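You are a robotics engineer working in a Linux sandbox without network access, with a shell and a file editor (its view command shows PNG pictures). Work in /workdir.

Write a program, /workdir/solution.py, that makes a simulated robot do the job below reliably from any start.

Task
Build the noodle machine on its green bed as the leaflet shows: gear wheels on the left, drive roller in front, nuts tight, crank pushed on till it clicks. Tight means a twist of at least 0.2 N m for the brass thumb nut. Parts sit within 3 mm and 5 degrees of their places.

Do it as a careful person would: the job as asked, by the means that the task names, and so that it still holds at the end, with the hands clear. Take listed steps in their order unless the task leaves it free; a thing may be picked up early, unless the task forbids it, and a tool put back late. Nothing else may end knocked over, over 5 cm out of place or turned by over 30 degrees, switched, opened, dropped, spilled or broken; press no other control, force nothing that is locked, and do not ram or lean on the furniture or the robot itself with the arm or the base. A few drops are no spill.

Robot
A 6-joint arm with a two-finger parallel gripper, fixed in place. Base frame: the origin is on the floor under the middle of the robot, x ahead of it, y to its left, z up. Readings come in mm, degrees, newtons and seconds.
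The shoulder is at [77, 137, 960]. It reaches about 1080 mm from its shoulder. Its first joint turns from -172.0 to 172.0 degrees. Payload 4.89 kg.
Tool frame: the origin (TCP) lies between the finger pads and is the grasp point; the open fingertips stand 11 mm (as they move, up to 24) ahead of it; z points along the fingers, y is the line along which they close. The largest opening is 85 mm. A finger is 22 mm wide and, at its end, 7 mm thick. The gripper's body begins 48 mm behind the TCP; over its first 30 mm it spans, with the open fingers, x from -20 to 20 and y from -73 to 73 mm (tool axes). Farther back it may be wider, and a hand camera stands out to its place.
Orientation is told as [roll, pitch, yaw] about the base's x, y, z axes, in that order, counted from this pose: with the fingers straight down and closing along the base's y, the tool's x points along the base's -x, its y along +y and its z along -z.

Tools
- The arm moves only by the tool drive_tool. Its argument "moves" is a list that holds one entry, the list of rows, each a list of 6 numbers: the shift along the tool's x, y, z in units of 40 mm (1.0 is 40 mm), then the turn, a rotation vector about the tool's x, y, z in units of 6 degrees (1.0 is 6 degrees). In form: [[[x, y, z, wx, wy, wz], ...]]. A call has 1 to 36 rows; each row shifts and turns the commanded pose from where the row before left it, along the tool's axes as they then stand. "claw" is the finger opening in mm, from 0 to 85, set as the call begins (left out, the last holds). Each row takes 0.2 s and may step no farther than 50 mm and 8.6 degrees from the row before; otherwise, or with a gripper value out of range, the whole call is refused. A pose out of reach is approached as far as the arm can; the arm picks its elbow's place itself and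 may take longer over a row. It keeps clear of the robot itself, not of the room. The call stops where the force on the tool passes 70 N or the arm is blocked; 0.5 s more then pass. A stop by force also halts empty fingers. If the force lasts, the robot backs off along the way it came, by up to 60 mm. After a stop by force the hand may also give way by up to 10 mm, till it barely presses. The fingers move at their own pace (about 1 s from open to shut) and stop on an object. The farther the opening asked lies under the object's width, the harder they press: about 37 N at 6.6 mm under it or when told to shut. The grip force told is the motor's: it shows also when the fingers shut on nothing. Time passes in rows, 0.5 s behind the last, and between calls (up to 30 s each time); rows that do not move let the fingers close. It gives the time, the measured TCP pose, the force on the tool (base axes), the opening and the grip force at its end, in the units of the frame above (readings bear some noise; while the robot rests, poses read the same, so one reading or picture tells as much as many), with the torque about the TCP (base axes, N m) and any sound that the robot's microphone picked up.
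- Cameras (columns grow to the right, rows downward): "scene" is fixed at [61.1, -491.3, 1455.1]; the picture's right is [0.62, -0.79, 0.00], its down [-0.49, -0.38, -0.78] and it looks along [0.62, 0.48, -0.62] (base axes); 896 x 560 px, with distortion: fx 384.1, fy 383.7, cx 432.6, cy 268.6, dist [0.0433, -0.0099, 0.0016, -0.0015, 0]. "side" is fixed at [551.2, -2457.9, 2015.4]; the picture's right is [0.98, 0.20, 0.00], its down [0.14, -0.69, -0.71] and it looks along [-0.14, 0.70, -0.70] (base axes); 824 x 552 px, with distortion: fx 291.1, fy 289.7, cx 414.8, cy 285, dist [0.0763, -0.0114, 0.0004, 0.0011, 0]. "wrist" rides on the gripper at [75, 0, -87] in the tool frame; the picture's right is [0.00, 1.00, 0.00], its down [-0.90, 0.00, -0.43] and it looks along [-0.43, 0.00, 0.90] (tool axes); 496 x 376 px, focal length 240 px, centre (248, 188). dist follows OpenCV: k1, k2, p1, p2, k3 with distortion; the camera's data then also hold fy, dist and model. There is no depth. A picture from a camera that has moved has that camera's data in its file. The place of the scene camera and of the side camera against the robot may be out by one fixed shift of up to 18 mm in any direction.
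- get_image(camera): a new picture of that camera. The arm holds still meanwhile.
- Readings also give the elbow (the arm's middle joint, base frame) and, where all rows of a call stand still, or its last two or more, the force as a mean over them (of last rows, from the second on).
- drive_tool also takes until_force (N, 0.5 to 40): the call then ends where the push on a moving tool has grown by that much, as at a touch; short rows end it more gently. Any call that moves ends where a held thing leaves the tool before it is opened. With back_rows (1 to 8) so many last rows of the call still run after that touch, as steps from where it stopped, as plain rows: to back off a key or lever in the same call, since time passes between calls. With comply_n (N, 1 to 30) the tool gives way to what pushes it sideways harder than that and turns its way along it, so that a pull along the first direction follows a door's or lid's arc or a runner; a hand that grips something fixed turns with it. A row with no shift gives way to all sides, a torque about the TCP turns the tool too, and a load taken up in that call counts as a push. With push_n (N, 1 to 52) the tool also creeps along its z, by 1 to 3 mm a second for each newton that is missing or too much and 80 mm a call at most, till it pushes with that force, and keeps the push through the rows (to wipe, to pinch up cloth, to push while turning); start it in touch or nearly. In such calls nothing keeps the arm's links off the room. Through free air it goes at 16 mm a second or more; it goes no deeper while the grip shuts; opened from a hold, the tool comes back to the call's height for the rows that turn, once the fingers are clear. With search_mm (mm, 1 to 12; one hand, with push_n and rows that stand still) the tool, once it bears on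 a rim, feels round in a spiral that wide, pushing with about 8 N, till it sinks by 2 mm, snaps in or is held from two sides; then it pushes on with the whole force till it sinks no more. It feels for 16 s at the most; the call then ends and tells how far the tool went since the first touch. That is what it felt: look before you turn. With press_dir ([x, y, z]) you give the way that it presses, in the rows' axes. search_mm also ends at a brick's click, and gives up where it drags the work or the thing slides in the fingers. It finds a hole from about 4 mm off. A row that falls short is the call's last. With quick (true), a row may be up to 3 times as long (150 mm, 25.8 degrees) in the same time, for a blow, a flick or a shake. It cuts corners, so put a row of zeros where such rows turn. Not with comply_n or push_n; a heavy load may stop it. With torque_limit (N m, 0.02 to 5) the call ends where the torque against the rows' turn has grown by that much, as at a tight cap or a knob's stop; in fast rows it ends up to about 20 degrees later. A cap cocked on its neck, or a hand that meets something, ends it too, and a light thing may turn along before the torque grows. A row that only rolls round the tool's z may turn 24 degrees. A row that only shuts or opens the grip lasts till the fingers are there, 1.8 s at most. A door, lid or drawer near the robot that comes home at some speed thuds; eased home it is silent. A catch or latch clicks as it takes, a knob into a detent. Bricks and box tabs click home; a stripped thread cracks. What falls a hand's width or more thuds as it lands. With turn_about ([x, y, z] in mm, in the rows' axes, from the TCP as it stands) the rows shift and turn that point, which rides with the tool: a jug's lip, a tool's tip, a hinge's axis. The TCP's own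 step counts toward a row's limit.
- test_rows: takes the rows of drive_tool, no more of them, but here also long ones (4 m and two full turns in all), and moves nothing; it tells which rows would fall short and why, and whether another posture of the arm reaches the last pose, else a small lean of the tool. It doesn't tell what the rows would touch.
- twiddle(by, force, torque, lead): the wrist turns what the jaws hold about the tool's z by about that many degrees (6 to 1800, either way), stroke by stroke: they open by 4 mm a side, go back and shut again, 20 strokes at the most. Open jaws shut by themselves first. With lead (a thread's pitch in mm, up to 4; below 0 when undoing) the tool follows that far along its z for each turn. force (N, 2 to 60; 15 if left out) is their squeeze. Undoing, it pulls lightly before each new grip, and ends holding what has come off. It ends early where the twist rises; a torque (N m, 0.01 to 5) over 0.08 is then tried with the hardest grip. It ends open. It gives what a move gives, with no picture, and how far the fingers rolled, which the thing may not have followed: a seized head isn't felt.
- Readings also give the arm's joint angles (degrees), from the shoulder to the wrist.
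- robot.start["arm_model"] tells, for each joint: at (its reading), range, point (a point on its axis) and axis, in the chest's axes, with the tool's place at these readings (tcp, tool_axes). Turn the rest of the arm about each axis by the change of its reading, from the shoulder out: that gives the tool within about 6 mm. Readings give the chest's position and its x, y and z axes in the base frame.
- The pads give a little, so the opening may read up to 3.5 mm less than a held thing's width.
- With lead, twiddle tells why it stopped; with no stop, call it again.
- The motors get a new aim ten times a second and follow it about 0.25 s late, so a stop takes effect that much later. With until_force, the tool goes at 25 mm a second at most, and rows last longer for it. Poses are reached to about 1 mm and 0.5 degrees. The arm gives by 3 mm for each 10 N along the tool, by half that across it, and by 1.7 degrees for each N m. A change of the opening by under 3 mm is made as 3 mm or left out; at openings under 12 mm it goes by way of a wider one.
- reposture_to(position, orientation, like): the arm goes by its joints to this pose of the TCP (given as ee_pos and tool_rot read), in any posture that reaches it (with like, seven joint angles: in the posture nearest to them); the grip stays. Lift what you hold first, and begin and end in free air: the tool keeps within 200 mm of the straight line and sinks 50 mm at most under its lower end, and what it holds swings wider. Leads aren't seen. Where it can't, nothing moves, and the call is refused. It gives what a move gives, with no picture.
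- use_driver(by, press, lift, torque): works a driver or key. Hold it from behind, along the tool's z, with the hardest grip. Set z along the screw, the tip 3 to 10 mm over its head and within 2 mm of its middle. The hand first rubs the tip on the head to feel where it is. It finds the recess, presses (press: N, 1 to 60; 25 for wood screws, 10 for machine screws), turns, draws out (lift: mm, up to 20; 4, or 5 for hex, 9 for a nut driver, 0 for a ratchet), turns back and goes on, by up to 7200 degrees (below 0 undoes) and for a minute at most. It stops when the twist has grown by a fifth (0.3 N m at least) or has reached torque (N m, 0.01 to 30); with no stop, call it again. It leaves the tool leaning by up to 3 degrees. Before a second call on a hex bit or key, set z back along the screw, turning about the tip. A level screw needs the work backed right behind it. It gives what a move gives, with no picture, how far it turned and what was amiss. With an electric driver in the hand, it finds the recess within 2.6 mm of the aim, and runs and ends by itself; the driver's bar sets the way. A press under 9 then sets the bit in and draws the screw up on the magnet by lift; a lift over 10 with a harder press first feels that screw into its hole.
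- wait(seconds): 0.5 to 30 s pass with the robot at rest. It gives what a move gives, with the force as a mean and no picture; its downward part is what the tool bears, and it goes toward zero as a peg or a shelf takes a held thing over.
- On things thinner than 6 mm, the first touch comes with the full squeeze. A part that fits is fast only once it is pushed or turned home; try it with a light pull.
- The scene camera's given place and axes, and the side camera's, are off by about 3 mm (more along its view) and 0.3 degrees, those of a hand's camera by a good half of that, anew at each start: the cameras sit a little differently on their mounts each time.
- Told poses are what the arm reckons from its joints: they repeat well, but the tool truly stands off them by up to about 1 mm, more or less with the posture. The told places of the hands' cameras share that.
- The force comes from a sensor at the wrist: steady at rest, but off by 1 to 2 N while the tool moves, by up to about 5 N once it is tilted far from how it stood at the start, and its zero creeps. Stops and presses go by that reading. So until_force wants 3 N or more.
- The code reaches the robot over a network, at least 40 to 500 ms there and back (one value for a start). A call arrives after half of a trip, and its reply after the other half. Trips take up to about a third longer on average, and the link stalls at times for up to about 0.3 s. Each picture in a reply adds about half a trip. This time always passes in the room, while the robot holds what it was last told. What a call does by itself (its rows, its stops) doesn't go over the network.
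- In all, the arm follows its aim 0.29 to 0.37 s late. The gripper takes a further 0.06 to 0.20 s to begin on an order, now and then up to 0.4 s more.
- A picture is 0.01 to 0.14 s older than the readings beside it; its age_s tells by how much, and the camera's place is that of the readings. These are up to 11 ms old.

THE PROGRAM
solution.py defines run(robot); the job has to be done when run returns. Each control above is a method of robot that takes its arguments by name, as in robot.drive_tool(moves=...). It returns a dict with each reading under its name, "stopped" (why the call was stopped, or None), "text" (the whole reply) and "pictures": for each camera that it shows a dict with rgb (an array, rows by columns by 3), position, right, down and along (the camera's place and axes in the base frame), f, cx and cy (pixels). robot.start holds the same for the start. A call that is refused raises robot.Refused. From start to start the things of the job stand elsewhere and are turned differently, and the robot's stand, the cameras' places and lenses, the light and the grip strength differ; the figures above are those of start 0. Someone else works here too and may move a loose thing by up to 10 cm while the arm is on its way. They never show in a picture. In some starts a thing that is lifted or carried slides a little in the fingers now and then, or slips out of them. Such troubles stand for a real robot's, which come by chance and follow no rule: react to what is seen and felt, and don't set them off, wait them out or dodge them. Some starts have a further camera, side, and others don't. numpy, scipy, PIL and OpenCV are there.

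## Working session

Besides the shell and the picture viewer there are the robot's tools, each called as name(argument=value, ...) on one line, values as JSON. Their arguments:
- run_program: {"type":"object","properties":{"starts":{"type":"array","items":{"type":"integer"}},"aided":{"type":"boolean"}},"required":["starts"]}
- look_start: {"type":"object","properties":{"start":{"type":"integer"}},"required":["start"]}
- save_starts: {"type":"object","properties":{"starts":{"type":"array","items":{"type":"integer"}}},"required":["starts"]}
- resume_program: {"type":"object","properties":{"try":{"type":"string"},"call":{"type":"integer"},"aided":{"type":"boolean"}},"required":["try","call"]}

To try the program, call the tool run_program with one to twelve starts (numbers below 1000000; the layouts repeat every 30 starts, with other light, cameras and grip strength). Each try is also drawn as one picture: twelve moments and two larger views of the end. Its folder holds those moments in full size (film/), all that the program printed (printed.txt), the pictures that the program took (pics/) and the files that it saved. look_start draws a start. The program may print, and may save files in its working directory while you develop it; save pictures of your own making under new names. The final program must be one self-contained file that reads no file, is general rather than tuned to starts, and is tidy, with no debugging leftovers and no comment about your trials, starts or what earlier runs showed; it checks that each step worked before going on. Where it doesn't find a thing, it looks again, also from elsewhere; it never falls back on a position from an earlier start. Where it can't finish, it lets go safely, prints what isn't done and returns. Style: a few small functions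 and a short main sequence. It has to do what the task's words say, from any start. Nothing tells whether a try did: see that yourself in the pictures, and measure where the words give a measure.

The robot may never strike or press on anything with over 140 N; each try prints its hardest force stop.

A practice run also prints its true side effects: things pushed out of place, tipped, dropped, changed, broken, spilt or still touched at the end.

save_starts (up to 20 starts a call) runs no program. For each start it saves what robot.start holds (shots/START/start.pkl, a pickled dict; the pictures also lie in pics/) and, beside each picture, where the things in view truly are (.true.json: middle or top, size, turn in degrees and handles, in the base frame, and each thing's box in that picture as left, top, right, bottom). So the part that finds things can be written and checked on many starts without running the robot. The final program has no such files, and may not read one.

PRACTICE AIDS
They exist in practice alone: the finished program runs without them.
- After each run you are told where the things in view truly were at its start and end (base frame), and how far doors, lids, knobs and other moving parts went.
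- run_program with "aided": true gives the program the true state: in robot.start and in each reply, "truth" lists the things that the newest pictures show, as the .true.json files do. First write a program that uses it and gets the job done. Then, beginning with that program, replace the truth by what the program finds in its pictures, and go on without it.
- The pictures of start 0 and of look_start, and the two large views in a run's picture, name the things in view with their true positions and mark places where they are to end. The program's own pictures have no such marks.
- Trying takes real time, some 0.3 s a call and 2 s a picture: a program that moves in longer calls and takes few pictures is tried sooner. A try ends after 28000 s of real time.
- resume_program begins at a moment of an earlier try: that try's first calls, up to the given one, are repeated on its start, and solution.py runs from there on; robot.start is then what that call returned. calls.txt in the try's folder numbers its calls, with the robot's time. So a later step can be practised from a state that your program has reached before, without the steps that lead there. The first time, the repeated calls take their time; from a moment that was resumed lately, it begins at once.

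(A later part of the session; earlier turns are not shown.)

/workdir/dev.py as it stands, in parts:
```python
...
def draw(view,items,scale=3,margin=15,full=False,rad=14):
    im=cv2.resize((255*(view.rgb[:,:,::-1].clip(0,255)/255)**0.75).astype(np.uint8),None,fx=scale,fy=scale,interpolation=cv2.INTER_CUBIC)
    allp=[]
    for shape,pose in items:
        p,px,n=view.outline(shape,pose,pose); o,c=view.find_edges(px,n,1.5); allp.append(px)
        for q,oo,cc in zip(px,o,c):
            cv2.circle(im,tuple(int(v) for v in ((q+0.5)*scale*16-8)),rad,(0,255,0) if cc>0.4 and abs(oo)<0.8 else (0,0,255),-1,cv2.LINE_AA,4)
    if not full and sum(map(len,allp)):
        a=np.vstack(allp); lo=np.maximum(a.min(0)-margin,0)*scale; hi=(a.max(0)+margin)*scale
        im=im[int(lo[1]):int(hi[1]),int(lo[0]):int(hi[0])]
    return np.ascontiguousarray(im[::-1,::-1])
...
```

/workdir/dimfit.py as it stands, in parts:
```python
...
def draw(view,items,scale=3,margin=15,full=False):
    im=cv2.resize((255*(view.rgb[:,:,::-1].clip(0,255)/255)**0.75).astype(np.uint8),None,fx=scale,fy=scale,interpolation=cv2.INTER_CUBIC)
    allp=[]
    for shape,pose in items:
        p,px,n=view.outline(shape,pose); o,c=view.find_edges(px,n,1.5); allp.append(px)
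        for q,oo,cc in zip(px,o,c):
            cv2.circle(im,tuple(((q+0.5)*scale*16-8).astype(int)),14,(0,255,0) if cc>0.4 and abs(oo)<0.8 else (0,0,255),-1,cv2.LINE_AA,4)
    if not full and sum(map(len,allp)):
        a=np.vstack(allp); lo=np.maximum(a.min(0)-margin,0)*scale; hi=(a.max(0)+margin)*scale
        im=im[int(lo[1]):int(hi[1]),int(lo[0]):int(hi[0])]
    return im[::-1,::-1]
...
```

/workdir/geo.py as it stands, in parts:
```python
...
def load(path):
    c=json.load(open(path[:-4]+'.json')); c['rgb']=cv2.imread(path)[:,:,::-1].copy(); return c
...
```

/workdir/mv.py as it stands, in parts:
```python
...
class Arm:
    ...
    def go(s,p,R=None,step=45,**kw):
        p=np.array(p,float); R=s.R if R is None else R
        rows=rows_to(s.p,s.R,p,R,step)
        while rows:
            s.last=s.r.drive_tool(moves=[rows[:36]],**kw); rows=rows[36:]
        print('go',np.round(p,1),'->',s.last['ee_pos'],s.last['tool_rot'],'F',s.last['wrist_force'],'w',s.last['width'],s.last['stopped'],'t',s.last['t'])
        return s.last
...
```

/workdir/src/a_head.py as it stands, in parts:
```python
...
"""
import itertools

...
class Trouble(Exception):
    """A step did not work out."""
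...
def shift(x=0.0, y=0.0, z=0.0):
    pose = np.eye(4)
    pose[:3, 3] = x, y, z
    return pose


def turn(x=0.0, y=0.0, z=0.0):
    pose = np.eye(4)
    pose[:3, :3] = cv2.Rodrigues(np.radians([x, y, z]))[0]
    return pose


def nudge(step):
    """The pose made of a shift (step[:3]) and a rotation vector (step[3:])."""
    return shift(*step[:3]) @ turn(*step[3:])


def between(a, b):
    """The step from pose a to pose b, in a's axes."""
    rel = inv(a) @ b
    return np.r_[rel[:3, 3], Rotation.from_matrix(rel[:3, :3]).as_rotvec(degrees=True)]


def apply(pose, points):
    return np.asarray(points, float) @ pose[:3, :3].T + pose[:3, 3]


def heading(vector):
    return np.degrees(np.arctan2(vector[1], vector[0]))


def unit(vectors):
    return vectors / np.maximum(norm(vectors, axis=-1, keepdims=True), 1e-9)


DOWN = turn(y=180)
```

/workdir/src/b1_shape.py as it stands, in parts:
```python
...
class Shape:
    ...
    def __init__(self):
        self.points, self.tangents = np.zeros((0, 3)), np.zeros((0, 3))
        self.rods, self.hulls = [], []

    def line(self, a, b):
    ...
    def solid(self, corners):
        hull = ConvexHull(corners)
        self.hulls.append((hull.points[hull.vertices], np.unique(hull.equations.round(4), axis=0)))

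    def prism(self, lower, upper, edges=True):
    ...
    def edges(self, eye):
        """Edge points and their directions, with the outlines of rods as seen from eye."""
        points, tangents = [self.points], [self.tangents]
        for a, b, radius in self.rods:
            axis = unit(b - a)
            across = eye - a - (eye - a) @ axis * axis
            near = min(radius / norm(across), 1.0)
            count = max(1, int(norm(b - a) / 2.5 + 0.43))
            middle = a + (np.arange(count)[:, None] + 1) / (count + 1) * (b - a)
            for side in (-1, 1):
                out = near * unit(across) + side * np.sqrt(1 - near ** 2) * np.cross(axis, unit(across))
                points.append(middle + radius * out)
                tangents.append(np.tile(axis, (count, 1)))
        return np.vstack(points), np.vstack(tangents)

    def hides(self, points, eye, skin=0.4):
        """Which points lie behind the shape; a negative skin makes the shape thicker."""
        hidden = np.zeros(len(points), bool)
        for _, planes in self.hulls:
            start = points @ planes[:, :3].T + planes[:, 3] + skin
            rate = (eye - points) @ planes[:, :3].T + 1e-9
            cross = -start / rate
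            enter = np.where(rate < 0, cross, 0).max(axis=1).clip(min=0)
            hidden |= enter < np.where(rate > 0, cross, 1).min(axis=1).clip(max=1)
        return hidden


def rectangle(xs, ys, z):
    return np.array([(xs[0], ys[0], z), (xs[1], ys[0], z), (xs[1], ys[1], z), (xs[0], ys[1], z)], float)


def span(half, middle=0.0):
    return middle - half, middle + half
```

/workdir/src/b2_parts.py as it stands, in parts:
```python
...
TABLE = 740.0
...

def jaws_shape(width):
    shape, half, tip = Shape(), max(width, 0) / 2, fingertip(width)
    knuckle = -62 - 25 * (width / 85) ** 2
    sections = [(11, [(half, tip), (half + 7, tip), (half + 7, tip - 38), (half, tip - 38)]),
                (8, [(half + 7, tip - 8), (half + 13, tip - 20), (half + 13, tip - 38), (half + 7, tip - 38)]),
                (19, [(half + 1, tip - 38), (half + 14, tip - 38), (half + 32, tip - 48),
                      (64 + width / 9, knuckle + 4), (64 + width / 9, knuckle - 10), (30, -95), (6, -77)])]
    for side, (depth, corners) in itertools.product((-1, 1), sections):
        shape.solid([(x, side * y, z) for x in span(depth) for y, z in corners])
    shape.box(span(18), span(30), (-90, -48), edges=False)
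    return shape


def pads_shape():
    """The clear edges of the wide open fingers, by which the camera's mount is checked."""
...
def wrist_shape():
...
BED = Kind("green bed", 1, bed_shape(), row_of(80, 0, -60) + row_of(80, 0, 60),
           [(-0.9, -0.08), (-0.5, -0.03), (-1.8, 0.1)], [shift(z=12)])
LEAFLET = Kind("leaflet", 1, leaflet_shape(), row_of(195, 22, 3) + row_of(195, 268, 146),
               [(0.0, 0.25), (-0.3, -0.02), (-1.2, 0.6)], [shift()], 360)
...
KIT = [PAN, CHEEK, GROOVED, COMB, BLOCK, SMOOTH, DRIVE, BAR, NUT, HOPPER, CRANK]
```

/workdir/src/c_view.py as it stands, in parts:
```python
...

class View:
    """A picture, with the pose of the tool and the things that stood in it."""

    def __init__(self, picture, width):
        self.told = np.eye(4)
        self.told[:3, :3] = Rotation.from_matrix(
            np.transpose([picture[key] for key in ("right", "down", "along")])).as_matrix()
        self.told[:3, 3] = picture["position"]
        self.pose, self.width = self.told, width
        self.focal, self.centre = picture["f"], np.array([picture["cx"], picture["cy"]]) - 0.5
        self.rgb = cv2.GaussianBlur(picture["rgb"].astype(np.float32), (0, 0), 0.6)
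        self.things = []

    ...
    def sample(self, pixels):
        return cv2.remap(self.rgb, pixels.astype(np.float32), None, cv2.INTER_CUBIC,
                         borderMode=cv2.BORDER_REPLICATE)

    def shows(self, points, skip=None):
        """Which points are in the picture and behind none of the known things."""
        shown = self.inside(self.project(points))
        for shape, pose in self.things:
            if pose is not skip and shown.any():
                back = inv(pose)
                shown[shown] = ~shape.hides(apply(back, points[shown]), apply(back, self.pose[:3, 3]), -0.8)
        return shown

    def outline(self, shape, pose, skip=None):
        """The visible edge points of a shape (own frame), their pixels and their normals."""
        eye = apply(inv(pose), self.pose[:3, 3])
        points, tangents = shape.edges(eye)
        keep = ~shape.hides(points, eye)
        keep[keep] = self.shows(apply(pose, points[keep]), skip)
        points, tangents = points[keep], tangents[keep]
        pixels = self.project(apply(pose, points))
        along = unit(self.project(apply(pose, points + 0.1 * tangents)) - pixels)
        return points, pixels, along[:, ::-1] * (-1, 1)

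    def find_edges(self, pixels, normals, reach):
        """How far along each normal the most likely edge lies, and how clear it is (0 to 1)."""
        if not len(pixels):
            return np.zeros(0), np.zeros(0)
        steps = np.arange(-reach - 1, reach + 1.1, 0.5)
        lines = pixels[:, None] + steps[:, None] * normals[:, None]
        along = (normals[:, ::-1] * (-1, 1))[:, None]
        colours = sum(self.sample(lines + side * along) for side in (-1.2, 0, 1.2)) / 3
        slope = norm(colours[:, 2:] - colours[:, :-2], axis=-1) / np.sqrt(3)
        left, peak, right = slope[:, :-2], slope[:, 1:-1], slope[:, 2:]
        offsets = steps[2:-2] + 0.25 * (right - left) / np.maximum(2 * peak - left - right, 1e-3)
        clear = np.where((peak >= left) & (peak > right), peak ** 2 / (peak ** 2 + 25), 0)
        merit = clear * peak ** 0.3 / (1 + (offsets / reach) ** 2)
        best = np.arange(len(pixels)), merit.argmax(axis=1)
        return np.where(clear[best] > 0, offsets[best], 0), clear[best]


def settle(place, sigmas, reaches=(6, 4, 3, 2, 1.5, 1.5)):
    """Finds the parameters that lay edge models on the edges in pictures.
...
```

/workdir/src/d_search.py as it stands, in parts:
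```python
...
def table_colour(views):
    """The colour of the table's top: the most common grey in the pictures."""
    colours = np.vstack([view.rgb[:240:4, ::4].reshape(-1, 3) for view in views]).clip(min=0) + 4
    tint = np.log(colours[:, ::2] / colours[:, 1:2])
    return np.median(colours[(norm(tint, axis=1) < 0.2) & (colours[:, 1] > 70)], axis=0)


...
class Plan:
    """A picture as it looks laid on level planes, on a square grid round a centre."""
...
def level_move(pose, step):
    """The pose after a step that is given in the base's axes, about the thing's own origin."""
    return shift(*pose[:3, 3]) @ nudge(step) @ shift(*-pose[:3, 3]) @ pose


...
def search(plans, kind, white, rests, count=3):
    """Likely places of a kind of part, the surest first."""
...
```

```bash
cd /workdir; python3 - <<'EOF'
import re
p='src/b1_shape.py'; s=open(p).read()
s=s.replace("near = min(radius / norm(across), 1.0)","near = radius / max(norm(across), radius)")
s=s.replace("""        self.rods, self.hulls = [], []
""","""        self.rods, self.hulls, self.cloud = [], [], np.zeros((0, 3))
""")
s=s.replace("""        self.hulls.append((hull.points[hull.vertices], np.unique(hull.equations.round(4), axis=0)))
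""","""        self.hulls.append(np.unique(hull.equations.round(4), axis=0))
        pairs = {tuple(sorted(pair)) for face in hull.simplices for pair in itertools.combinations(face, 2)}
        cloud = np.vstack([np.linspace(a, b, int(norm(b - a) / 5) + 2) for a, b in hull.points[list(pairs)]])
        self.cloud = np.r_[self.cloud, cloud[np.unique((cloud / 3).round(), axis=0, return_index=True)[1]]]
""")
s=s.replace("for _, planes in self.hulls:","for planes in self.hulls:")
s=s.replace("""        return hidden

""","""        return hidden

    def distance(self, points, limit=60.0):
        \"\"\"About how near the nearest of the points comes to the shape (below 0: inside).\"\"\"
        near = np.all((points > self.cloud.min(axis=0) - limit) & (points < self.cloud.max(axis=0) + limit), axis=1)
        return min((points[near] @ planes[:, :3].T + planes[:, 3]).max(axis=1).min(initial=limit)
                   for planes in self.hulls)


def gap(thing, other, limit=25.0):
    \"\"\"About how far two placed shapes are apart, up to limit.\"\"\"
    (a, a_pose), (b, b_pose) = thing, other
    rel = inv(a_pose) @ b_pose
    return min(a.distance(apply(rel, b.cloud), limit), b.distance(apply(inv(rel), a.cloud), limit))

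""")
open(p,'w').write(s)
p='src/c_view.py'; s=open(p).read()
s=s.replace('''class View:
    """A picture, with the pose of the tool and the things that stood in it."""

    def __init__(self, picture, width):''','''MOUNT = shift(75.3, 0, -87) @ turn(y=-25.47) @ turn(z=90)


class View:
    """A picture of the hand camera, with the tool's pose and the things that may hide others."""

    def __init__(self, picture, correction):''')
s=s.replace("self.pose, self.width = self.told, width","self.pose, self.tool = self.told @ correction, self.told @ inv(MOUNT)")
s=s.replace("def shows(self, points, skip=None):","def shows(self, points):").replace("if pose is not skip and shown.any():","if shown.any():")
s=s.replace("def outline(self, shape, pose, skip=None):","def outline(self, shape, pose):").replace("points[keep]), skip)","points[keep]))")
s=s.replace("""        colours = sum(self.sample(lines + side * along) for side in (-1.2, 0, 1.2)) / 3
""","""        before, on, after = (self.sample(lines + side * along) for side in (-1.2, 0, 1.2))
        colours = (before + on + after) / 3
        crooked = ((after - before)[:, 2:-2] ** 2).mean(axis=-1) / 2.4 ** 2
""")
s=s.replace("peak ** 2 / (peak ** 2 + 25), 0)","peak ** 2 / (peak ** 2 + 2 * crooked + 16), 0)")
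open(p,'w').write(s)
p='src/b2_parts.py'; s=open(p).read()
s=s.replace("def jaws_shape(width):","@functools.lru_cache(maxsize=None)\ndef jaws_shape(width):")
s=s.replace("KIT = [","WRIST = wrist_shape()\nKIT = [")
open(p,'w').write(s)
p='src/a_head.py'; s=open(p).read()
s=s.replace("import itertools","import copy\nimport functools\nimport itertools")
open(p,'w').write(s)
s=open('dev.py').read().replace("view.outline(shape,pose,pose)","view.outline(shape,pose)"); open('dev.py','w').write(s)
EOF
cat > src/e_arm.py <<'EOF'

# ---------------------------------------------------------------- the arm

class Kinematics:
    """The arm's joints, for telling ahead what is in reach and where the links go."""

    def __init__(self, start):
        model, moving = start["arm_model"], [0, 1, 3, 4, 5, 6]
        self.home, self.axes = np.array(model["at"])[moving], unit(np.array(model["axis"])[moving])
        self.points = np.array(model["point"])[moving] + start["chest position"]
        self.limits = np.array(model["range"])[moving] + np.outer((5, 5, 8, 5, 5, 6), (1, -1))
        self.limits[4] = 25, 155
        self.tool = shift(*np.add(model["tcp"], start["chest position"]))
        self.tool[:3, :3] = Rotation.from_matrix(np.transpose(model["tool_axes"])).as_matrix()

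    def forward(self, joints):
        """The tool's pose, and a point and the axis of each joint."""
        pose, points, axes = np.eye(4), [], []
        for point, axis, angle in zip(self.points, self.axes, joints - self.home):
            points.append(apply(pose, point))
            axes.append(pose[:3, :3] @ axis)
            pose = pose @ shift(*point) @ turn(*axis * angle) @ shift(*-point)
        return pose @ self.tool, np.array(points), np.array(axes)

    def bearing(self, point):
        return heading(point[:2] - self.points[0, :2])

    def solve(self, pose):
        """The joint angles for a pose of the tool, or None if it is out of reach."""
        first = self.bearing(pose[:3, 3]) - 12
        joints = np.array([first, 20, 90, 110, 90, (first - heading(-pose[:3, 0]) + 180) % 360 - 180])
        for _ in range(25):
            now, points, axes = self.forward(joints)
            error = (between(now, pose).reshape(2, 3) @ now[:3, :3].T).ravel()
            if norm(error) < 0.01:
                joints[5] = (joints[5] + 180) % 360 - 180
                return joints if np.all((joints > self.limits[:, 0]) & (joints < self.limits[:, 1])) else None
            slopes = np.r_[np.radians(np.cross(axes, now[:3, 3] - points)).T, axes.T]
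            step = np.linalg.lstsq(slopes, error, rcond=None)[0]
            joints = joints + step * min(1, 25 / np.abs(step).max())
        return None

    def links(self, joints):
        """Points along the forearm and the wrist; the links are about 60 mm thick round them."""
        tool, points, _ = self.forward(joints)
        chain = [*points[2:], apply(tool, (0, 0, -190))]
        return np.vstack([np.linspace(a, b, 8) for a, b in zip(chain, chain[1:])])


def waypoints(start, goal, step):
    """Poses on the straight way between two poses, each within one row's reach of the last."""
    way = between(start, goal)
    count = int(max(norm(way[:3]) / step, norm(way[3:]) / 7.5)) + 1
    return [start @ nudge(way * (index + 1) / count) for index in range(count)]


class Arm:
    """Moves the tool to poses, and keeps track of the pose that it was last told."""

    def __init__(self, robot):
        self.robot, self.kinematics = robot, Kinematics(robot.start)
        self.correction, self.bias = np.eye(4), np.zeros(3)
        self.read(robot.start)
        self.aim = self.pose

    def read(self, reply):
        self.reply, self.width = reply, reply["width"]
        self.force = np.array(reply.get("mean force", reply["wrist_force"]), float)
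        self.pose = shift(*reply["ee_pos"] + self.bias)
        self.pose[:3, :3] = Rotation.from_euler("xyz", reply["tool_rot"], degrees=True).as_matrix() @ DOWN[:3, :3]

    def drive(self, poses, still=2, **options):
        """Goes through the poses and rests; returns why it was stopped, if it was."""
        rows = [between(a, b) / (40, 40, 40, 6, 6, 6) for a, b in zip([self.aim, *poses], poses)]
        rows += [np.zeros(6)] * still
        while rows:
            self.read(self.robot.drive_tool(moves=[np.array(rows[:36]).tolist()], **options))
            rows = rows[36:]
            if self.reply["stopped"]:
                self.aim = self.pose
                return self.reply["stopped"]
        self.aim = poses[-1] if poses else self.aim
        return None

    def follow(self, poses, **options):
        """Goes through poses in free air, where the reading also tells how the aim has drifted."""
        stopped = self.drive(poses, **options)
        if stopped:
            raise Trouble(f"the arm was stopped: {stopped}")
        drift = between(self.aim, self.pose)
        self.aim = self.aim @ nudge(drift * (0.5 if norm(drift[:3]) < 1 else 0.9))

    def move(self, goal, step=35.0, **options):
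        self.follow(waypoints(self.aim, goal, step), **options)

    def align(self, goal):
        """Moves to a pose as closely as the arm can."""
        for _ in range(4):
            self.move(goal, 10)
            if np.abs(between(goal, self.pose) / (0.4, 0.4, 0.5, 0.3, 0.3, 0.3)).max() < 1:
                return

    def touch(self, goal, force, step=4.0):
        """Moves slowly towards a pose; tells whether a push of that force ended the move."""
        return bool(self.drive(waypoints(self.aim, goal, step), until_force=force))

    def claw(self, width):
        self.drive([], still=1, claw=width)

    def look(self):
        view = View(self.robot.get_image(camera="wrist")["pictures"]["wrist"], self.correction)
        view.things = [(jaws_shape(round(self.width)), view.tool)]
        change = 0.5 * (view.tool[:3, 3] - self.pose[:3, 3])
        self.bias = self.bias + change
        self.aim, self.pose = shift(*change) @ self.aim, shift(*change) @ self.pose
        return view

EOF
cat > src/f_bench.py <<'EOF'

# ---------------------------------------------------------------- the bench

class Thing:
    def __init__(self, kind, pose):
        self.kind, self.pose = kind, pose

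    @property
    def solid(self):
        return self.kind.shape, self.pose


class Bench:
    """What stands where on the table, and how the hand gets round it."""

    def __init__(self, arm):
        self.arm, self.white, self.bed, self.leaflet = arm, None, None, None
        self.loose, self.built = [], []
        self.held = None

    def things(self, but=None):
        return [thing.solid for thing in (self.bed, self.leaflet, *self.loose, *self.built)
                if thing and thing is not but]

    def clearance(self, tool, width, but=None):
        """How near the hand and the arm come to things at a pose; below 0 if it can't be taken."""
        joints = self.arm.kinematics.solve(tool)
        if joints is None:
            return -100.0
        hand = [(jaws_shape(round(width)), tool), (WRIST, tool)]
        links = self.arm.kinematics.links(joints)
        gaps = [gap(piece, thing) for piece in hand for thing in self.things(but)
                if thing[0] is LEAFLET.shape or norm(thing[1][:3, 3] - tool[:3, 3]) < 320]
        gaps += [apply(pose, shape.cloud)[:, 2].min() - TABLE + 4 for shape, pose in hand]
        if self.leaflet:
            gaps.append(LEAFLET.shape.distance(apply(inv(self.leaflet.pose), links), 100) - 62)
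        return min(*gaps, links[:, 2].min() - TABLE - 120)

    def route(self, goal, height):
        """The way to a goal that goes up to a height, across and down, or None if out of reach."""
        start, kinematics = self.arm.aim, self.arm.kinematics
        ends = [shift(z=max(0, height - pose[2, 3])) @ pose for pose in (start, goal)]
        a, b = (kinematics.solve(pose) for pose in ends)
        if a is None or b is None:
            return None
        count = int(max(norm(ends[1][:3, 3] - ends[0][:3, 3]) / 35, np.abs(b - a).sum() / 12)) + 1
        corners = [start]
        for share in np.linspace(0, 1, count + 1):
            pose = kinematics.forward(a + share * (b - a))[0]
            pose[:3, 3] = ends[0][:3, 3] + share * (ends[1][:3, 3] - ends[0][:3, 3])
            corners.append(pose)
        corners.append(goal)
        return [pose for a, b in zip(corners, corners[1:]) if norm(between(a, b)) > 0.05
                for pose in waypoints(a, b, 40)]

    def travel(self, goal, **options):
        """Takes the hand to a goal by the lowest way that clears everything."""
        routes = []
        for height in (950, 990, 1040, 1100):
            way = self.route(goal, height)
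            if way is not None:
                routes.append((min((self.clearance(pose, 85) for pose in way[2:-2:2]), default=25), way))
                if routes[-1][0] > 15:
                    break
        if not routes:
            raise Trouble("a place is out of reach")
        self.arm.follow(max(routes, key=lambda route: route[0])[1], **options)

    def viewpoint(self, target, distance, yaw=None):
        """A free pose of the tool from which the camera sees a point from above."""
        bearing = self.arm.kinematics.bearing(target)
        for lean, more, swing in itertools.product((0, 10, 20, 30, 40), (0, 40), (0, -30, 30)):
            tool = turn(z=(bearing if yaw is None else yaw) + swing) @ turn(y=-lean) @ DOWN
            tool = shift(*target - apply(tool @ MOUNT, (0, -0.12 * distance, distance + more))) @ tool
            if self.clearance(tool, 85) > 15:
                return tool
        return None

    def look_at(self, target, distance, yaw=None):
        tool = self.viewpoint(np.array(target, float), distance, yaw)
        if tool is None:
            raise Trouble("there is no free view of a place")
        self.travel(tool, claw=85)
        return self.arm.look()

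    def find_bed(self):
        """Looks over the table from high up, in several directions if need be."""
        for bearing in (0, -35, 35, -70, 70):
            self.travel(turn(z=bearing) @ shift(540, 0, 1200) @ DOWN, claw=85)
            view = self.arm.look()
            self.white = table_colour([view])
            plan = Plan(view, apply(turn(z=bearing), (620, 0, 0)), 420)
            for pose, sure in search([plan], BED, self.white, BED.rests)[:1]:
                if sure > 0.55:
                    away = pose[:2, 1] @ pose[:2, 3] > 0
                    self.bed = Thing(BED, pose if away else pose @ turn(z=180))
                    return view
        raise Trouble("the green bed is not to be seen")

    def calibrate(self):
        """Looks at the bed from several sides, to learn its pose and how the camera sits."""
        bed, pads = self.bed.pose, pads_shape()
        views = [self.look_at(apply(bed, (0, 0, 45)), 270, heading(bed[:3, 1]) + swing)
                 for swing in (90, 30, -30, -90)]
        bare = [copy.copy(view) for view in views]
        for view in bare:
            view.things = []

        def place(values):
            for view, twin in zip(views, bare):
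                view.pose = twin.pose = view.told @ nudge(values[:6])
                yield view, BED.shape, level_move(bed, values[6:])
                yield twin, pads, view.tool

        values, share, _ = settle(place, (2, 2, 2, 0.2, 0.2, 0.2, 8, 8, 3, 0.01, 0.01, 5), (8, 6, 4, 3, 2, 1.5, 1.5))
        if share < 0.5:
            raise Trouble("the bed does not show clearly")
        self.arm.correction, self.bed.pose = nudge(values[:6]), level_move(bed, values[6:])
        self.white = table_colour(views)
        debug("cal", values[:6], share, self.bed.pose[:3, 3], heading(self.bed.pose[:3, 1]), self.white, self.arm.bias)

EOF
cat > src/z_main.py <<'EOF'

def debug(*a):
    print(*[np.round(x,2) if isinstance(x,(float,np.ndarray,np.floating)) else x for x in a], file=LOG, flush=True)
import sys; LOG=sys.stdout
np.set_printoptions(suppress=True,precision=2,linewidth=160)

def run(robot):
    arm=Arm(robot); bench=Bench(arm)
    bench.find_bed(); bench.calibrate()
    for x,y in [(230,-90),(0,-90),(-230,-90),(-260,110),(-260,290),(0,150),(230,130)]:
        bench.look_at(apply(bench.bed.pose,(x,y,0)),370)
    import pickle; pickle.dump((arm.correction,bench.bed.pose,bench.white),open('cal.pkl','wb'))
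EOF
cat > build.sh <<'EOF'
#!/bin/bash
cd /workdir; cat src/*.py > solution.py; python3 -c "import solution"
EOF
chmod +x build.sh; ./build.sh; python3 - <<'EOF'
from dev import *
print(between(MOUNT,nudge([75.3,0,-87,-19.95,-19.98,88.36])))
d=pickle.load(open('shots/0/start.pkl','rb')); k=Kinematics(d)
t=time.time()
for p in [shift(555.2,75,1145.8)@DOWN,shift(540,0,1200)@DOWN,shift(300,-300,760)@turn(z=100)@DOWN,shift(960,0,760)@DOWN,shift(1000,0,760)@DOWN]: print(k.solve(p))
print((time.time()-t)/5,[len(x.shape.cloud) for x in KIT+[BED,LEAFLET]],len(WRIST.cloud),len(jaws_shape(85).cloud))
EOF
```

```text
[ 0.    0.    0.    0.01 -0.01 -0.03]
[-6.9  -1.27 90.84 89.57 90.   -6.9 ]
[-16.21  -3.61  85.13  81.51  90.   -16.21]
None
[ -8.56  73.07  28.98 102.04  90.    -8.56]
None
0.003002500534057617 [606, 558, 752, 406, 482, 820, 857, 238, 160, 368, 528, 1361, 1699] 1211 1042
```

```bash
cd /workdir; ls; cat build.sh; wc -l src/*.py; cat src/a_head.py src/b1_shape.py src/b2_parts.py
```

```text
__pycache__
build.sh
d1.py
d2.py
d3.py
d4.py
d5.py
d6.py
dev.py
dimfit.py
geo.py
mosaic.py
mv.py
pics
rect.py
runs
shots
solution.py
src
start0
v
#!/bin/bash
cd /workdir; cat src/*.py > solution.py; python3 -c "import solution"
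   62 src/a_head.py
  106 src/b1_shape.py
  206 src/b2_parts.py
   96 src/c_view.py
  116 src/d_search.py
  117 src/e_arm.py
  121 src/f_bench.py
   12 src/z_main.py
  836 total
"""Builds the noodle machine on its green bed, in the order of the leaflet.

Parts are found by fitting their edge models to pictures of the hand camera.
Lengths are in mm, angles in degrees, and poses are 4 x 4 matrices. The machine
frame stands on the middle of the bed's top: x to the right, y to the back, z up.
"""
import copy
import functools
import itertools

import cv2
import numpy as np
from numpy.linalg import inv, norm
from scipy.spatial import ConvexHull
from scipy.spatial.transform import Rotation

EX, EY, EZ = np.eye(3)


class Trouble(Exception):
    """A step did not work out."""


# ---------------------------------------------------------------- poses

def shift(x=0.0, y=0.0, z=0.0):
    pose = np.eye(4)
    pose[:3, 3] = x, y, z
    return pose


def turn(x=0.0, y=0.0, z=0.0):
    pose = np.eye(4)
    pose[:3, :3] = cv2.Rodrigues(np.radians([x, y, z]))[0]
    return pose


def nudge(step):
    """The pose made of a shift (step[:3]) and a rotation vector (step[3:])."""
    return shift(*step[:3]) @ turn(*step[3:])


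def between(a, b):
    """The step from pose a to pose b, in a's axes."""
    rel = inv(a) @ b
    return np.r_[rel[:3, 3], Rotation.from_matrix(rel[:3, :3]).as_rotvec(degrees=True)]


def apply(pose, points):
    return np.asarray(points, float) @ pose[:3, :3].T + pose[:3, 3]


def heading(vector):
    return np.degrees(np.arctan2(vector[1], vector[0]))


def unit(vectors):
    return vectors / np.maximum(norm(vectors, axis=-1, keepdims=True), 1e-9)


DOWN = turn(y=180)


# ---------------------------------------------------------------- shapes

def circle(centre, axis, radius, count):
    u = unit(np.cross(axis, EY if abs(axis[1]) < 0.9 else EX))
    angles = np.arange(count)[:, None] * 2 * np.pi / count
    return centre + radius * (np.cos(angles) * u + np.sin(angles) * np.cross(axis, u))


class Shape:
    """The edges that a thing shows and the convex solids that it is made of."""

    def __init__(self):
        self.points, self.tangents = np.zeros((0, 3)), np.zeros((0, 3))
        self.rods, self.hulls, self.cloud = [], [], np.zeros((0, 3))

    def line(self, a, b):
        a, b = np.array(a, float), np.array(b, float)
        count = max(1, int(norm(b - a) / 2.5 + 0.43))
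        along = (np.arange(count)[:, None] + 1) / (count + 1)
        self.points = np.r_[self.points, a + along * (b - a)]
        self.tangents = np.r_[self.tangents, np.tile(unit(b - a), (count, 1))]

    def loop(self, corners):
        for a, b in zip(corners, np.roll(corners, -1, axis=0)):
            self.line(a, b)

    def ring(self, centre, axis, radius):
        points = circle(np.array(centre, float), axis, radius, max(20, 4 * int(radius * 0.77)))
        self.points = np.r_[self.points, points]
        self.tangents = np.r_[self.tangents, unit(np.cross(axis, points - centre))]

    def solid(self, corners):
        hull = ConvexHull(corners)
        self.hulls.append(np.unique(hull.equations.round(4), axis=0))
        pairs = {tuple(sorted(pair)) for face in hull.simplices for pair in itertools.combinations(face, 2)}
        cloud = np.vstack([np.linspace(a, b, int(norm(b - a) / 5) + 2) for a, b in hull.points[list(pairs)]])
        self.cloud = np.r_[self.cloud, cloud[np.unique((cloud / 3).round(), axis=0, return_index=True)[1]]]

    def prism(self, lower, upper, edges=True):
        self.solid(np.r_[lower, upper])
        if edges:
            self.loop(lower)
            self.loop(upper)
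            for a, b in zip(lower, upper):
                self.line(a, b)

    def box(self, xs, ys, zs, edges=True):
        self.prism(rectangle(xs, ys, zs[0]), rectangle(xs, ys, zs[1]), edges)

    def rod(self, a, b, radius, rims=(0, 1), sides=True):
        ends = np.array([a, b], float)
        axis = unit(ends[1] - ends[0])
        self.solid(np.vstack([circle(end, axis, radius, 12) for end in ends]))
        for index in rims:
            self.ring(ends[index], axis, radius)
        if sides:
            self.rods.append((*ends, radius))

    def edges(self, eye):
        """Edge points and their directions, with the outlines of rods as seen from eye."""
        points, tangents = [self.points], [self.tangents]
        for a, b, radius in self.rods:
            axis = unit(b - a)
            across = eye - a - (eye - a) @ axis * axis
            near = radius / max(norm(across), radius)
            count = max(1, int(norm(b - a) / 2.5 + 0.43))
            middle = a + (np.arange(count)[:, None] + 1) / (count + 1) * (b - a)
            for side in (-1, 1):
                out = near * unit(across) + side * np.sqrt(1 - near ** 2) * np.cross(axis, unit(across))
                points.append(middle + radius * out)
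                tangents.append(np.tile(axis, (count, 1)))
        return np.vstack(points), np.vstack(tangents)

    def hides(self, points, eye, skin=0.4):
        """Which points lie behind the shape; a negative skin makes the shape thicker."""
        hidden = np.zeros(len(points), bool)
        for planes in self.hulls:
            start = points @ planes[:, :3].T + planes[:, 3] + skin
            rate = (eye - points) @ planes[:, :3].T + 1e-9
            cross = -start / rate
            enter = np.where(rate < 0, cross, 0).max(axis=1).clip(min=0)
            hidden |= enter < np.where(rate > 0, cross, 1).min(axis=1).clip(max=1)
        return hidden

    def distance(self, points, limit=60.0):
        """About how near the nearest of the points comes to the shape (below 0: inside)."""
        near = np.all((points > self.cloud.min(axis=0) - limit) & (points < self.cloud.max(axis=0) + limit), axis=1)
        return min((points[near] @ planes[:, :3].T + planes[:, 3]).max(axis=1).min(initial=limit)
                   for planes in self.hulls)


def gap(thing, other, limit=25.0):
    """About how far two placed shapes are apart, up to limit."""
    (a, a_pose), (b, b_pose) = thing, other
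    rel = inv(a_pose) @ b_pose
    return min(a.distance(apply(rel, b.cloud), limit), b.distance(apply(inv(rel), a.cloud), limit))


def rectangle(xs, ys, z):
    return np.array([(xs[0], ys[0], z), (xs[1], ys[0], z), (xs[1], ys[1], z), (xs[0], ys[1], z)], float)


def span(half, middle=0.0):
    return middle - half, middle + half


# ---------------------------------------------------------------- the kit

TABLE = 740.0
POST_X, POST_Y, POST_TOP = 66.0, 46.0, 125.0
CORNERS = list(itertools.product((-1, 1), repeat=2))


def bed_shape():
    shape = Shape()
    shape.box(span(100), span(82), (-10, -0.4))
    for i, j in CORNERS:
        x, y = i * POST_X, j * POST_Y
        shape.rod((x, y, 0), (x, y, POST_TOP - 1.5), 3.8, rims=())
        shape.ring((x, y, POST_TOP), EZ, 3.0)
        shape.ring((i * 89, j * 70, 5.2), EZ, 5.25)
    return shape


def leaflet_shape():
    shape = Shape()
    face = np.array([(-210, 0, 16), (210, 0, 16), (210, 148.5, 273), (-210, 148.5, 273)])
    shape.loop(face)
    shape.solid(np.r_[face, face + (0, 5, -3)])
    shape.solid(np.r_[rectangle(span(130), (10, 150), 0), rectangle(span(130), (120, 150), 200)])
    return shape


def slotted_shape(height, slots):
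    """A cheek or bearing block; slots lists the middle and half width of each slot."""
    shape, floor = Shape(), height - 11
    shape.box(span(59.8), span(9.85), (0, floor), edges=False)
    shape.loop(rectangle(span(59.8), span(9.85), 0))
    xs = [-59.8] + [x for middle, half in slots for x in span(half, middle)] + [59.8]
    for a, b in zip(xs[::2], xs[1::2]):
        shape.box((a, b), span(9.85), (floor - 1, height), edges=False)
    for y in span(9.85):
        profile = [(x, y, z) for x, zs in zip(xs, itertools.cycle([(floor, height), (height, floor)])) for z in zs]
        profile[0], profile[-1] = (-59.8, y, 0), (59.8, y, 0)
        for a, b in zip(profile, profile[1:]):
            shape.line(a, b)
    for side in (-1, 1):
        shape.line((side * 59.8, -9.85, height), (side * 59.8, 9.85, height))
        for z in (0, height):
            shape.ring((side * POST_Y, 0, z), EZ, 4.55)
    return shape


def bar_shape():
    shape = Shape()
    shape.box(span(59.8), span(9.85), (0, 13.7))
    shape.rod((0, 0, 14), (0, 0, 23), 4, rims=())
    shape.ring((0, 0, 25), EZ, 2.5)
    for x, z in itertools.product(span(POST_Y), (0, 13.7)):
        shape.ring((x, 0, z), EZ, 4.55)
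    return shape


def nut_shape():
    shape = Shape()
    shape.rod((0, 0, 0), (0, 0, 16), 12.75)
    for z in (0, 16):
        shape.ring((0, 0, z), EZ, 3.9)
    return shape


def pan_shape():
    shape = Shape()
    shape.box(span(48), span(64), (0, 2), edges=False)
    floor, rim = rectangle(span(48), span(64.2), 2), rectangle(span(53.6), span(69.2), 21.6)
    for a, b in zip(range(4), (1, 2, 3, 0)):
        along = 8 * unit(rim[b] - rim[a])
        shape.line(rim[a] + along, rim[b] - along)
        shape.line(floor[a] + along, floor[b] - along)
        wall = np.array([floor[a], floor[b], rim[a], rim[b]])
        shape.solid(np.r_[wall, wall + np.cross(EZ, along) / 8 + (0, 0, 0.1)])
    return shape


def roller_shape(radius, shaft_end):
    shape = Shape()
    shape.rod((-54.5, 0, 0), (54.5, 0, 0), radius)
    shape.rod((54.5, 0, 0), (shaft_end, 0, 0), 5, rims=(1,))
    shape.rod((-78.5, 0, 0), (-54.5, 0, 0), 5, rims=())
    shape.rod((-88.5, 0, 0), (-78.5, 0, 0), radius + 1.5)
    return shape


def comb_shape():
    shape = Shape()
    shape.box(span(75.8), span(2.95), (0, 10.5))
    shape.box(span(53.5), span(2), (-18.5, 1), edges=False)
    return shape


def hopper_shape():
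    shape = Shape()
    foot, rim = rectangle(span(53.8), span(11.8), 0), rectangle(span(53.8), span(27.5), 39.8)
    shape.prism(foot, rim)
    shape.loop(rectangle(span(50.8), span(24.5), 39.8))
    for side in (-1, 1):
        shape.box(span(11.5, side * 65.3), span(11.9), (0, 4))
        shape.ring((side * POST_X, 0, 4), EZ, 4.45)
    return shape


def crank_shape():
    """The bore opens at the origin and runs along x; the arm points along y."""
    shape = Shape()
    shape.rod((0, 0, 0), (25.8, 0, 0), 10.8)
    shape.ring((0, 0, 0), EX, 5.1)
    shape.box((18.2, 25.8), (9, 69.5), span(5.5))
    shape.rod((32, 64.3, 0), (66, 64.3, 0), 10.5, rims=())
    shape.rod((66, 64.3, 0), (72.2, 64.3, 0), 7, rims=(1,), sides=False)
    return shape


def fingertip(width):
    """How far the fingertips stand ahead of the TCP."""
    return 24 - 13 * (min(max(width, 0), 85) / 85) ** 2.6


@functools.lru_cache(maxsize=None)
def jaws_shape(width):
    shape, half, tip = Shape(), max(width, 0) / 2, fingertip(width)
    knuckle = -62 - 25 * (width / 85) ** 2
    sections = [(11, [(half, tip), (half + 7, tip), (half + 7, tip - 38), (half, tip - 38)]),
                (8, [(half + 7, tip - 8), (half + 13, tip - 20), (half + 13, tip - 38), (half + 7, tip - 38)]),
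                (19, [(half + 1, tip - 38), (half + 14, tip - 38), (half + 32, tip - 48),
                      (64 + width / 9, knuckle + 4), (64 + width / 9, knuckle - 10), (30, -95), (6, -77)])]
    for side, (depth, corners) in itertools.product((-1, 1), sections):
        shape.solid([(x, side * y, z) for x in span(depth) for y, z in corners])
    shape.box(span(18), span(30), (-90, -48), edges=False)
    return shape


def pads_shape():
    """The clear edges of the wide open fingers, by which the camera's mount is checked."""
    shape = Shape()
    for y in span(42.55):
        shape.line((10, y, 11), (-10, y, 11))
        shape.line((-10, y, 11), (-10, y, -19))
        shape.line((9.6, y, 11), (9.6, y * 1.17, 11))
    return shape


def wrist_shape():
    shape = Shape()
    shape.rod((0, 0, -190), (0, 0, -85), 42)
    shape.box((-57, -37), span(22), (-128, -78))
    shape.box((62, 100), span(15), (-118, -80))
    shape.box((37, 70), span(6), (-130, -100))
    return shape


class Kind:
    """A sort of part: its shape, its colour, and the ways that it can lie.

    The spots are points that show its colour. The colour is a range of log(red / green),
    log(blue / green) and log brightness, against the table's. The first of the rests is the way
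    that it lies in the kit. After a turn about z by period it looks the same (0: any turn).
    """

    def __init__(self, name, count, shape, spots, colour, rests, period=180):
        self.name, self.count, self.shape, self.period = name, count, shape, period
        self.spots, self.colour, self.rests = np.array(spots, float), np.array(colour).T, rests


def row_of(half, z, y=0.0, x=0.0):
    return [(x + along, y, z) for along in np.linspace(-half, half, 8)]


def block_rests(height, *more):
    return [shift(), shift(z=10) @ turn(x=90), shift(z=height) @ turn(x=180), *more]


def roller_kind(name, count, radius, shaft_end, colour):
    return Kind(name, count, roller_shape(radius, shaft_end), row_of(45, 0), colour,
                [shift(z=40), shift(z=radius + 1)], 360)


STEEL = [(-0.06, 0.14), (-0.14, 0.1), (-1.6, 0.8)]
BED = Kind("green bed", 1, bed_shape(), row_of(80, 0, -60) + row_of(80, 0, 60),
           [(-0.9, -0.08), (-0.5, -0.03), (-1.8, 0.1)], [shift(z=12)])
LEAFLET = Kind("leaflet", 1, leaflet_shape(), row_of(195, 22, 3) + row_of(195, 268, 146),
               [(0.0, 0.25), (-0.3, -0.02), (-1.2, 0.6)], [shift()], 360)
PAN = Kind("flour pan", 1, pan_shape(), row_of(35, 2, -30) + row_of(35, 2, 30), STEEL, [shift()])
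CHEEK = Kind("side cheek", 2, slotted_shape(55, [(-31, 3.6), (-13.5, 5.5), (13.5, 5.5), (31, 3.6)]),
             row_of(52, 42), [(0.25, 1.8), (-0.3, 0.15), (-2.0, 0.3)], block_rests(55))
GROOVED = roller_kind("grooved roller", 2, 12.5, 78.5, [(0.08, 0.6), (-1.5, -0.3), (-1.8, 0.5)])
COMB = Kind("noodle comb", 2, comb_shape(), row_of(65, 9), [(-1.0, -0.06), (0.14, 1.0), (-1.8, 0.3)],
            [shift(z=37.3), shift(z=3) @ turn(x=90)])
BLOCK = Kind("bearing block", 2, slotted_shape(40, [(-18.5, 5.5), (18.5, 5.5)]),
             row_of(36, 30), [(0.0, 0.2), (-0.4, -0.04), (-1.0, 0.7)], block_rests(40))
SMOOTH = roller_kind("short smooth roller", 1, 17.5, 78.5, STEEL)
DRIVE = roller_kind("long drive roller", 1, 17.5, 95.5, STEEL)
BAR = Kind("top bar", 2, bar_shape(), row_of(36, 12), [(-0.1, 0.12), (-0.1, 0.14), (-3.0, -0.1)],
           block_rests(14)[:2])
NUT = Kind("brass thumb nut", 4, nut_shape(), circle(np.array([0, 0, 16]), EZ, 8.5, 8),
           [(0.0, 0.5), (-1.5, 0.0), (-1.8, 0.8)], [shift()], 0)
HOPPER = Kind("dough hopper", 1, hopper_shape(), row_of(40, 30), STEEL, [shift()])
CRANK = Kind("crank", 1, crank_shape(), row_of(14, 0, 64.3, 49), [(0.15, 1.0), (-0.8, -0.05), (-2.0, 0.3)],
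             [shift(z=11), shift(z=11) @ turn(x=180)], 360)
WRIST = wrist_shape()
KIT = [PAN, CHEEK, GROOVED, COMB, BLOCK, SMOOTH, DRIVE, BAR, NUT, HOPPER, CRANK]
```

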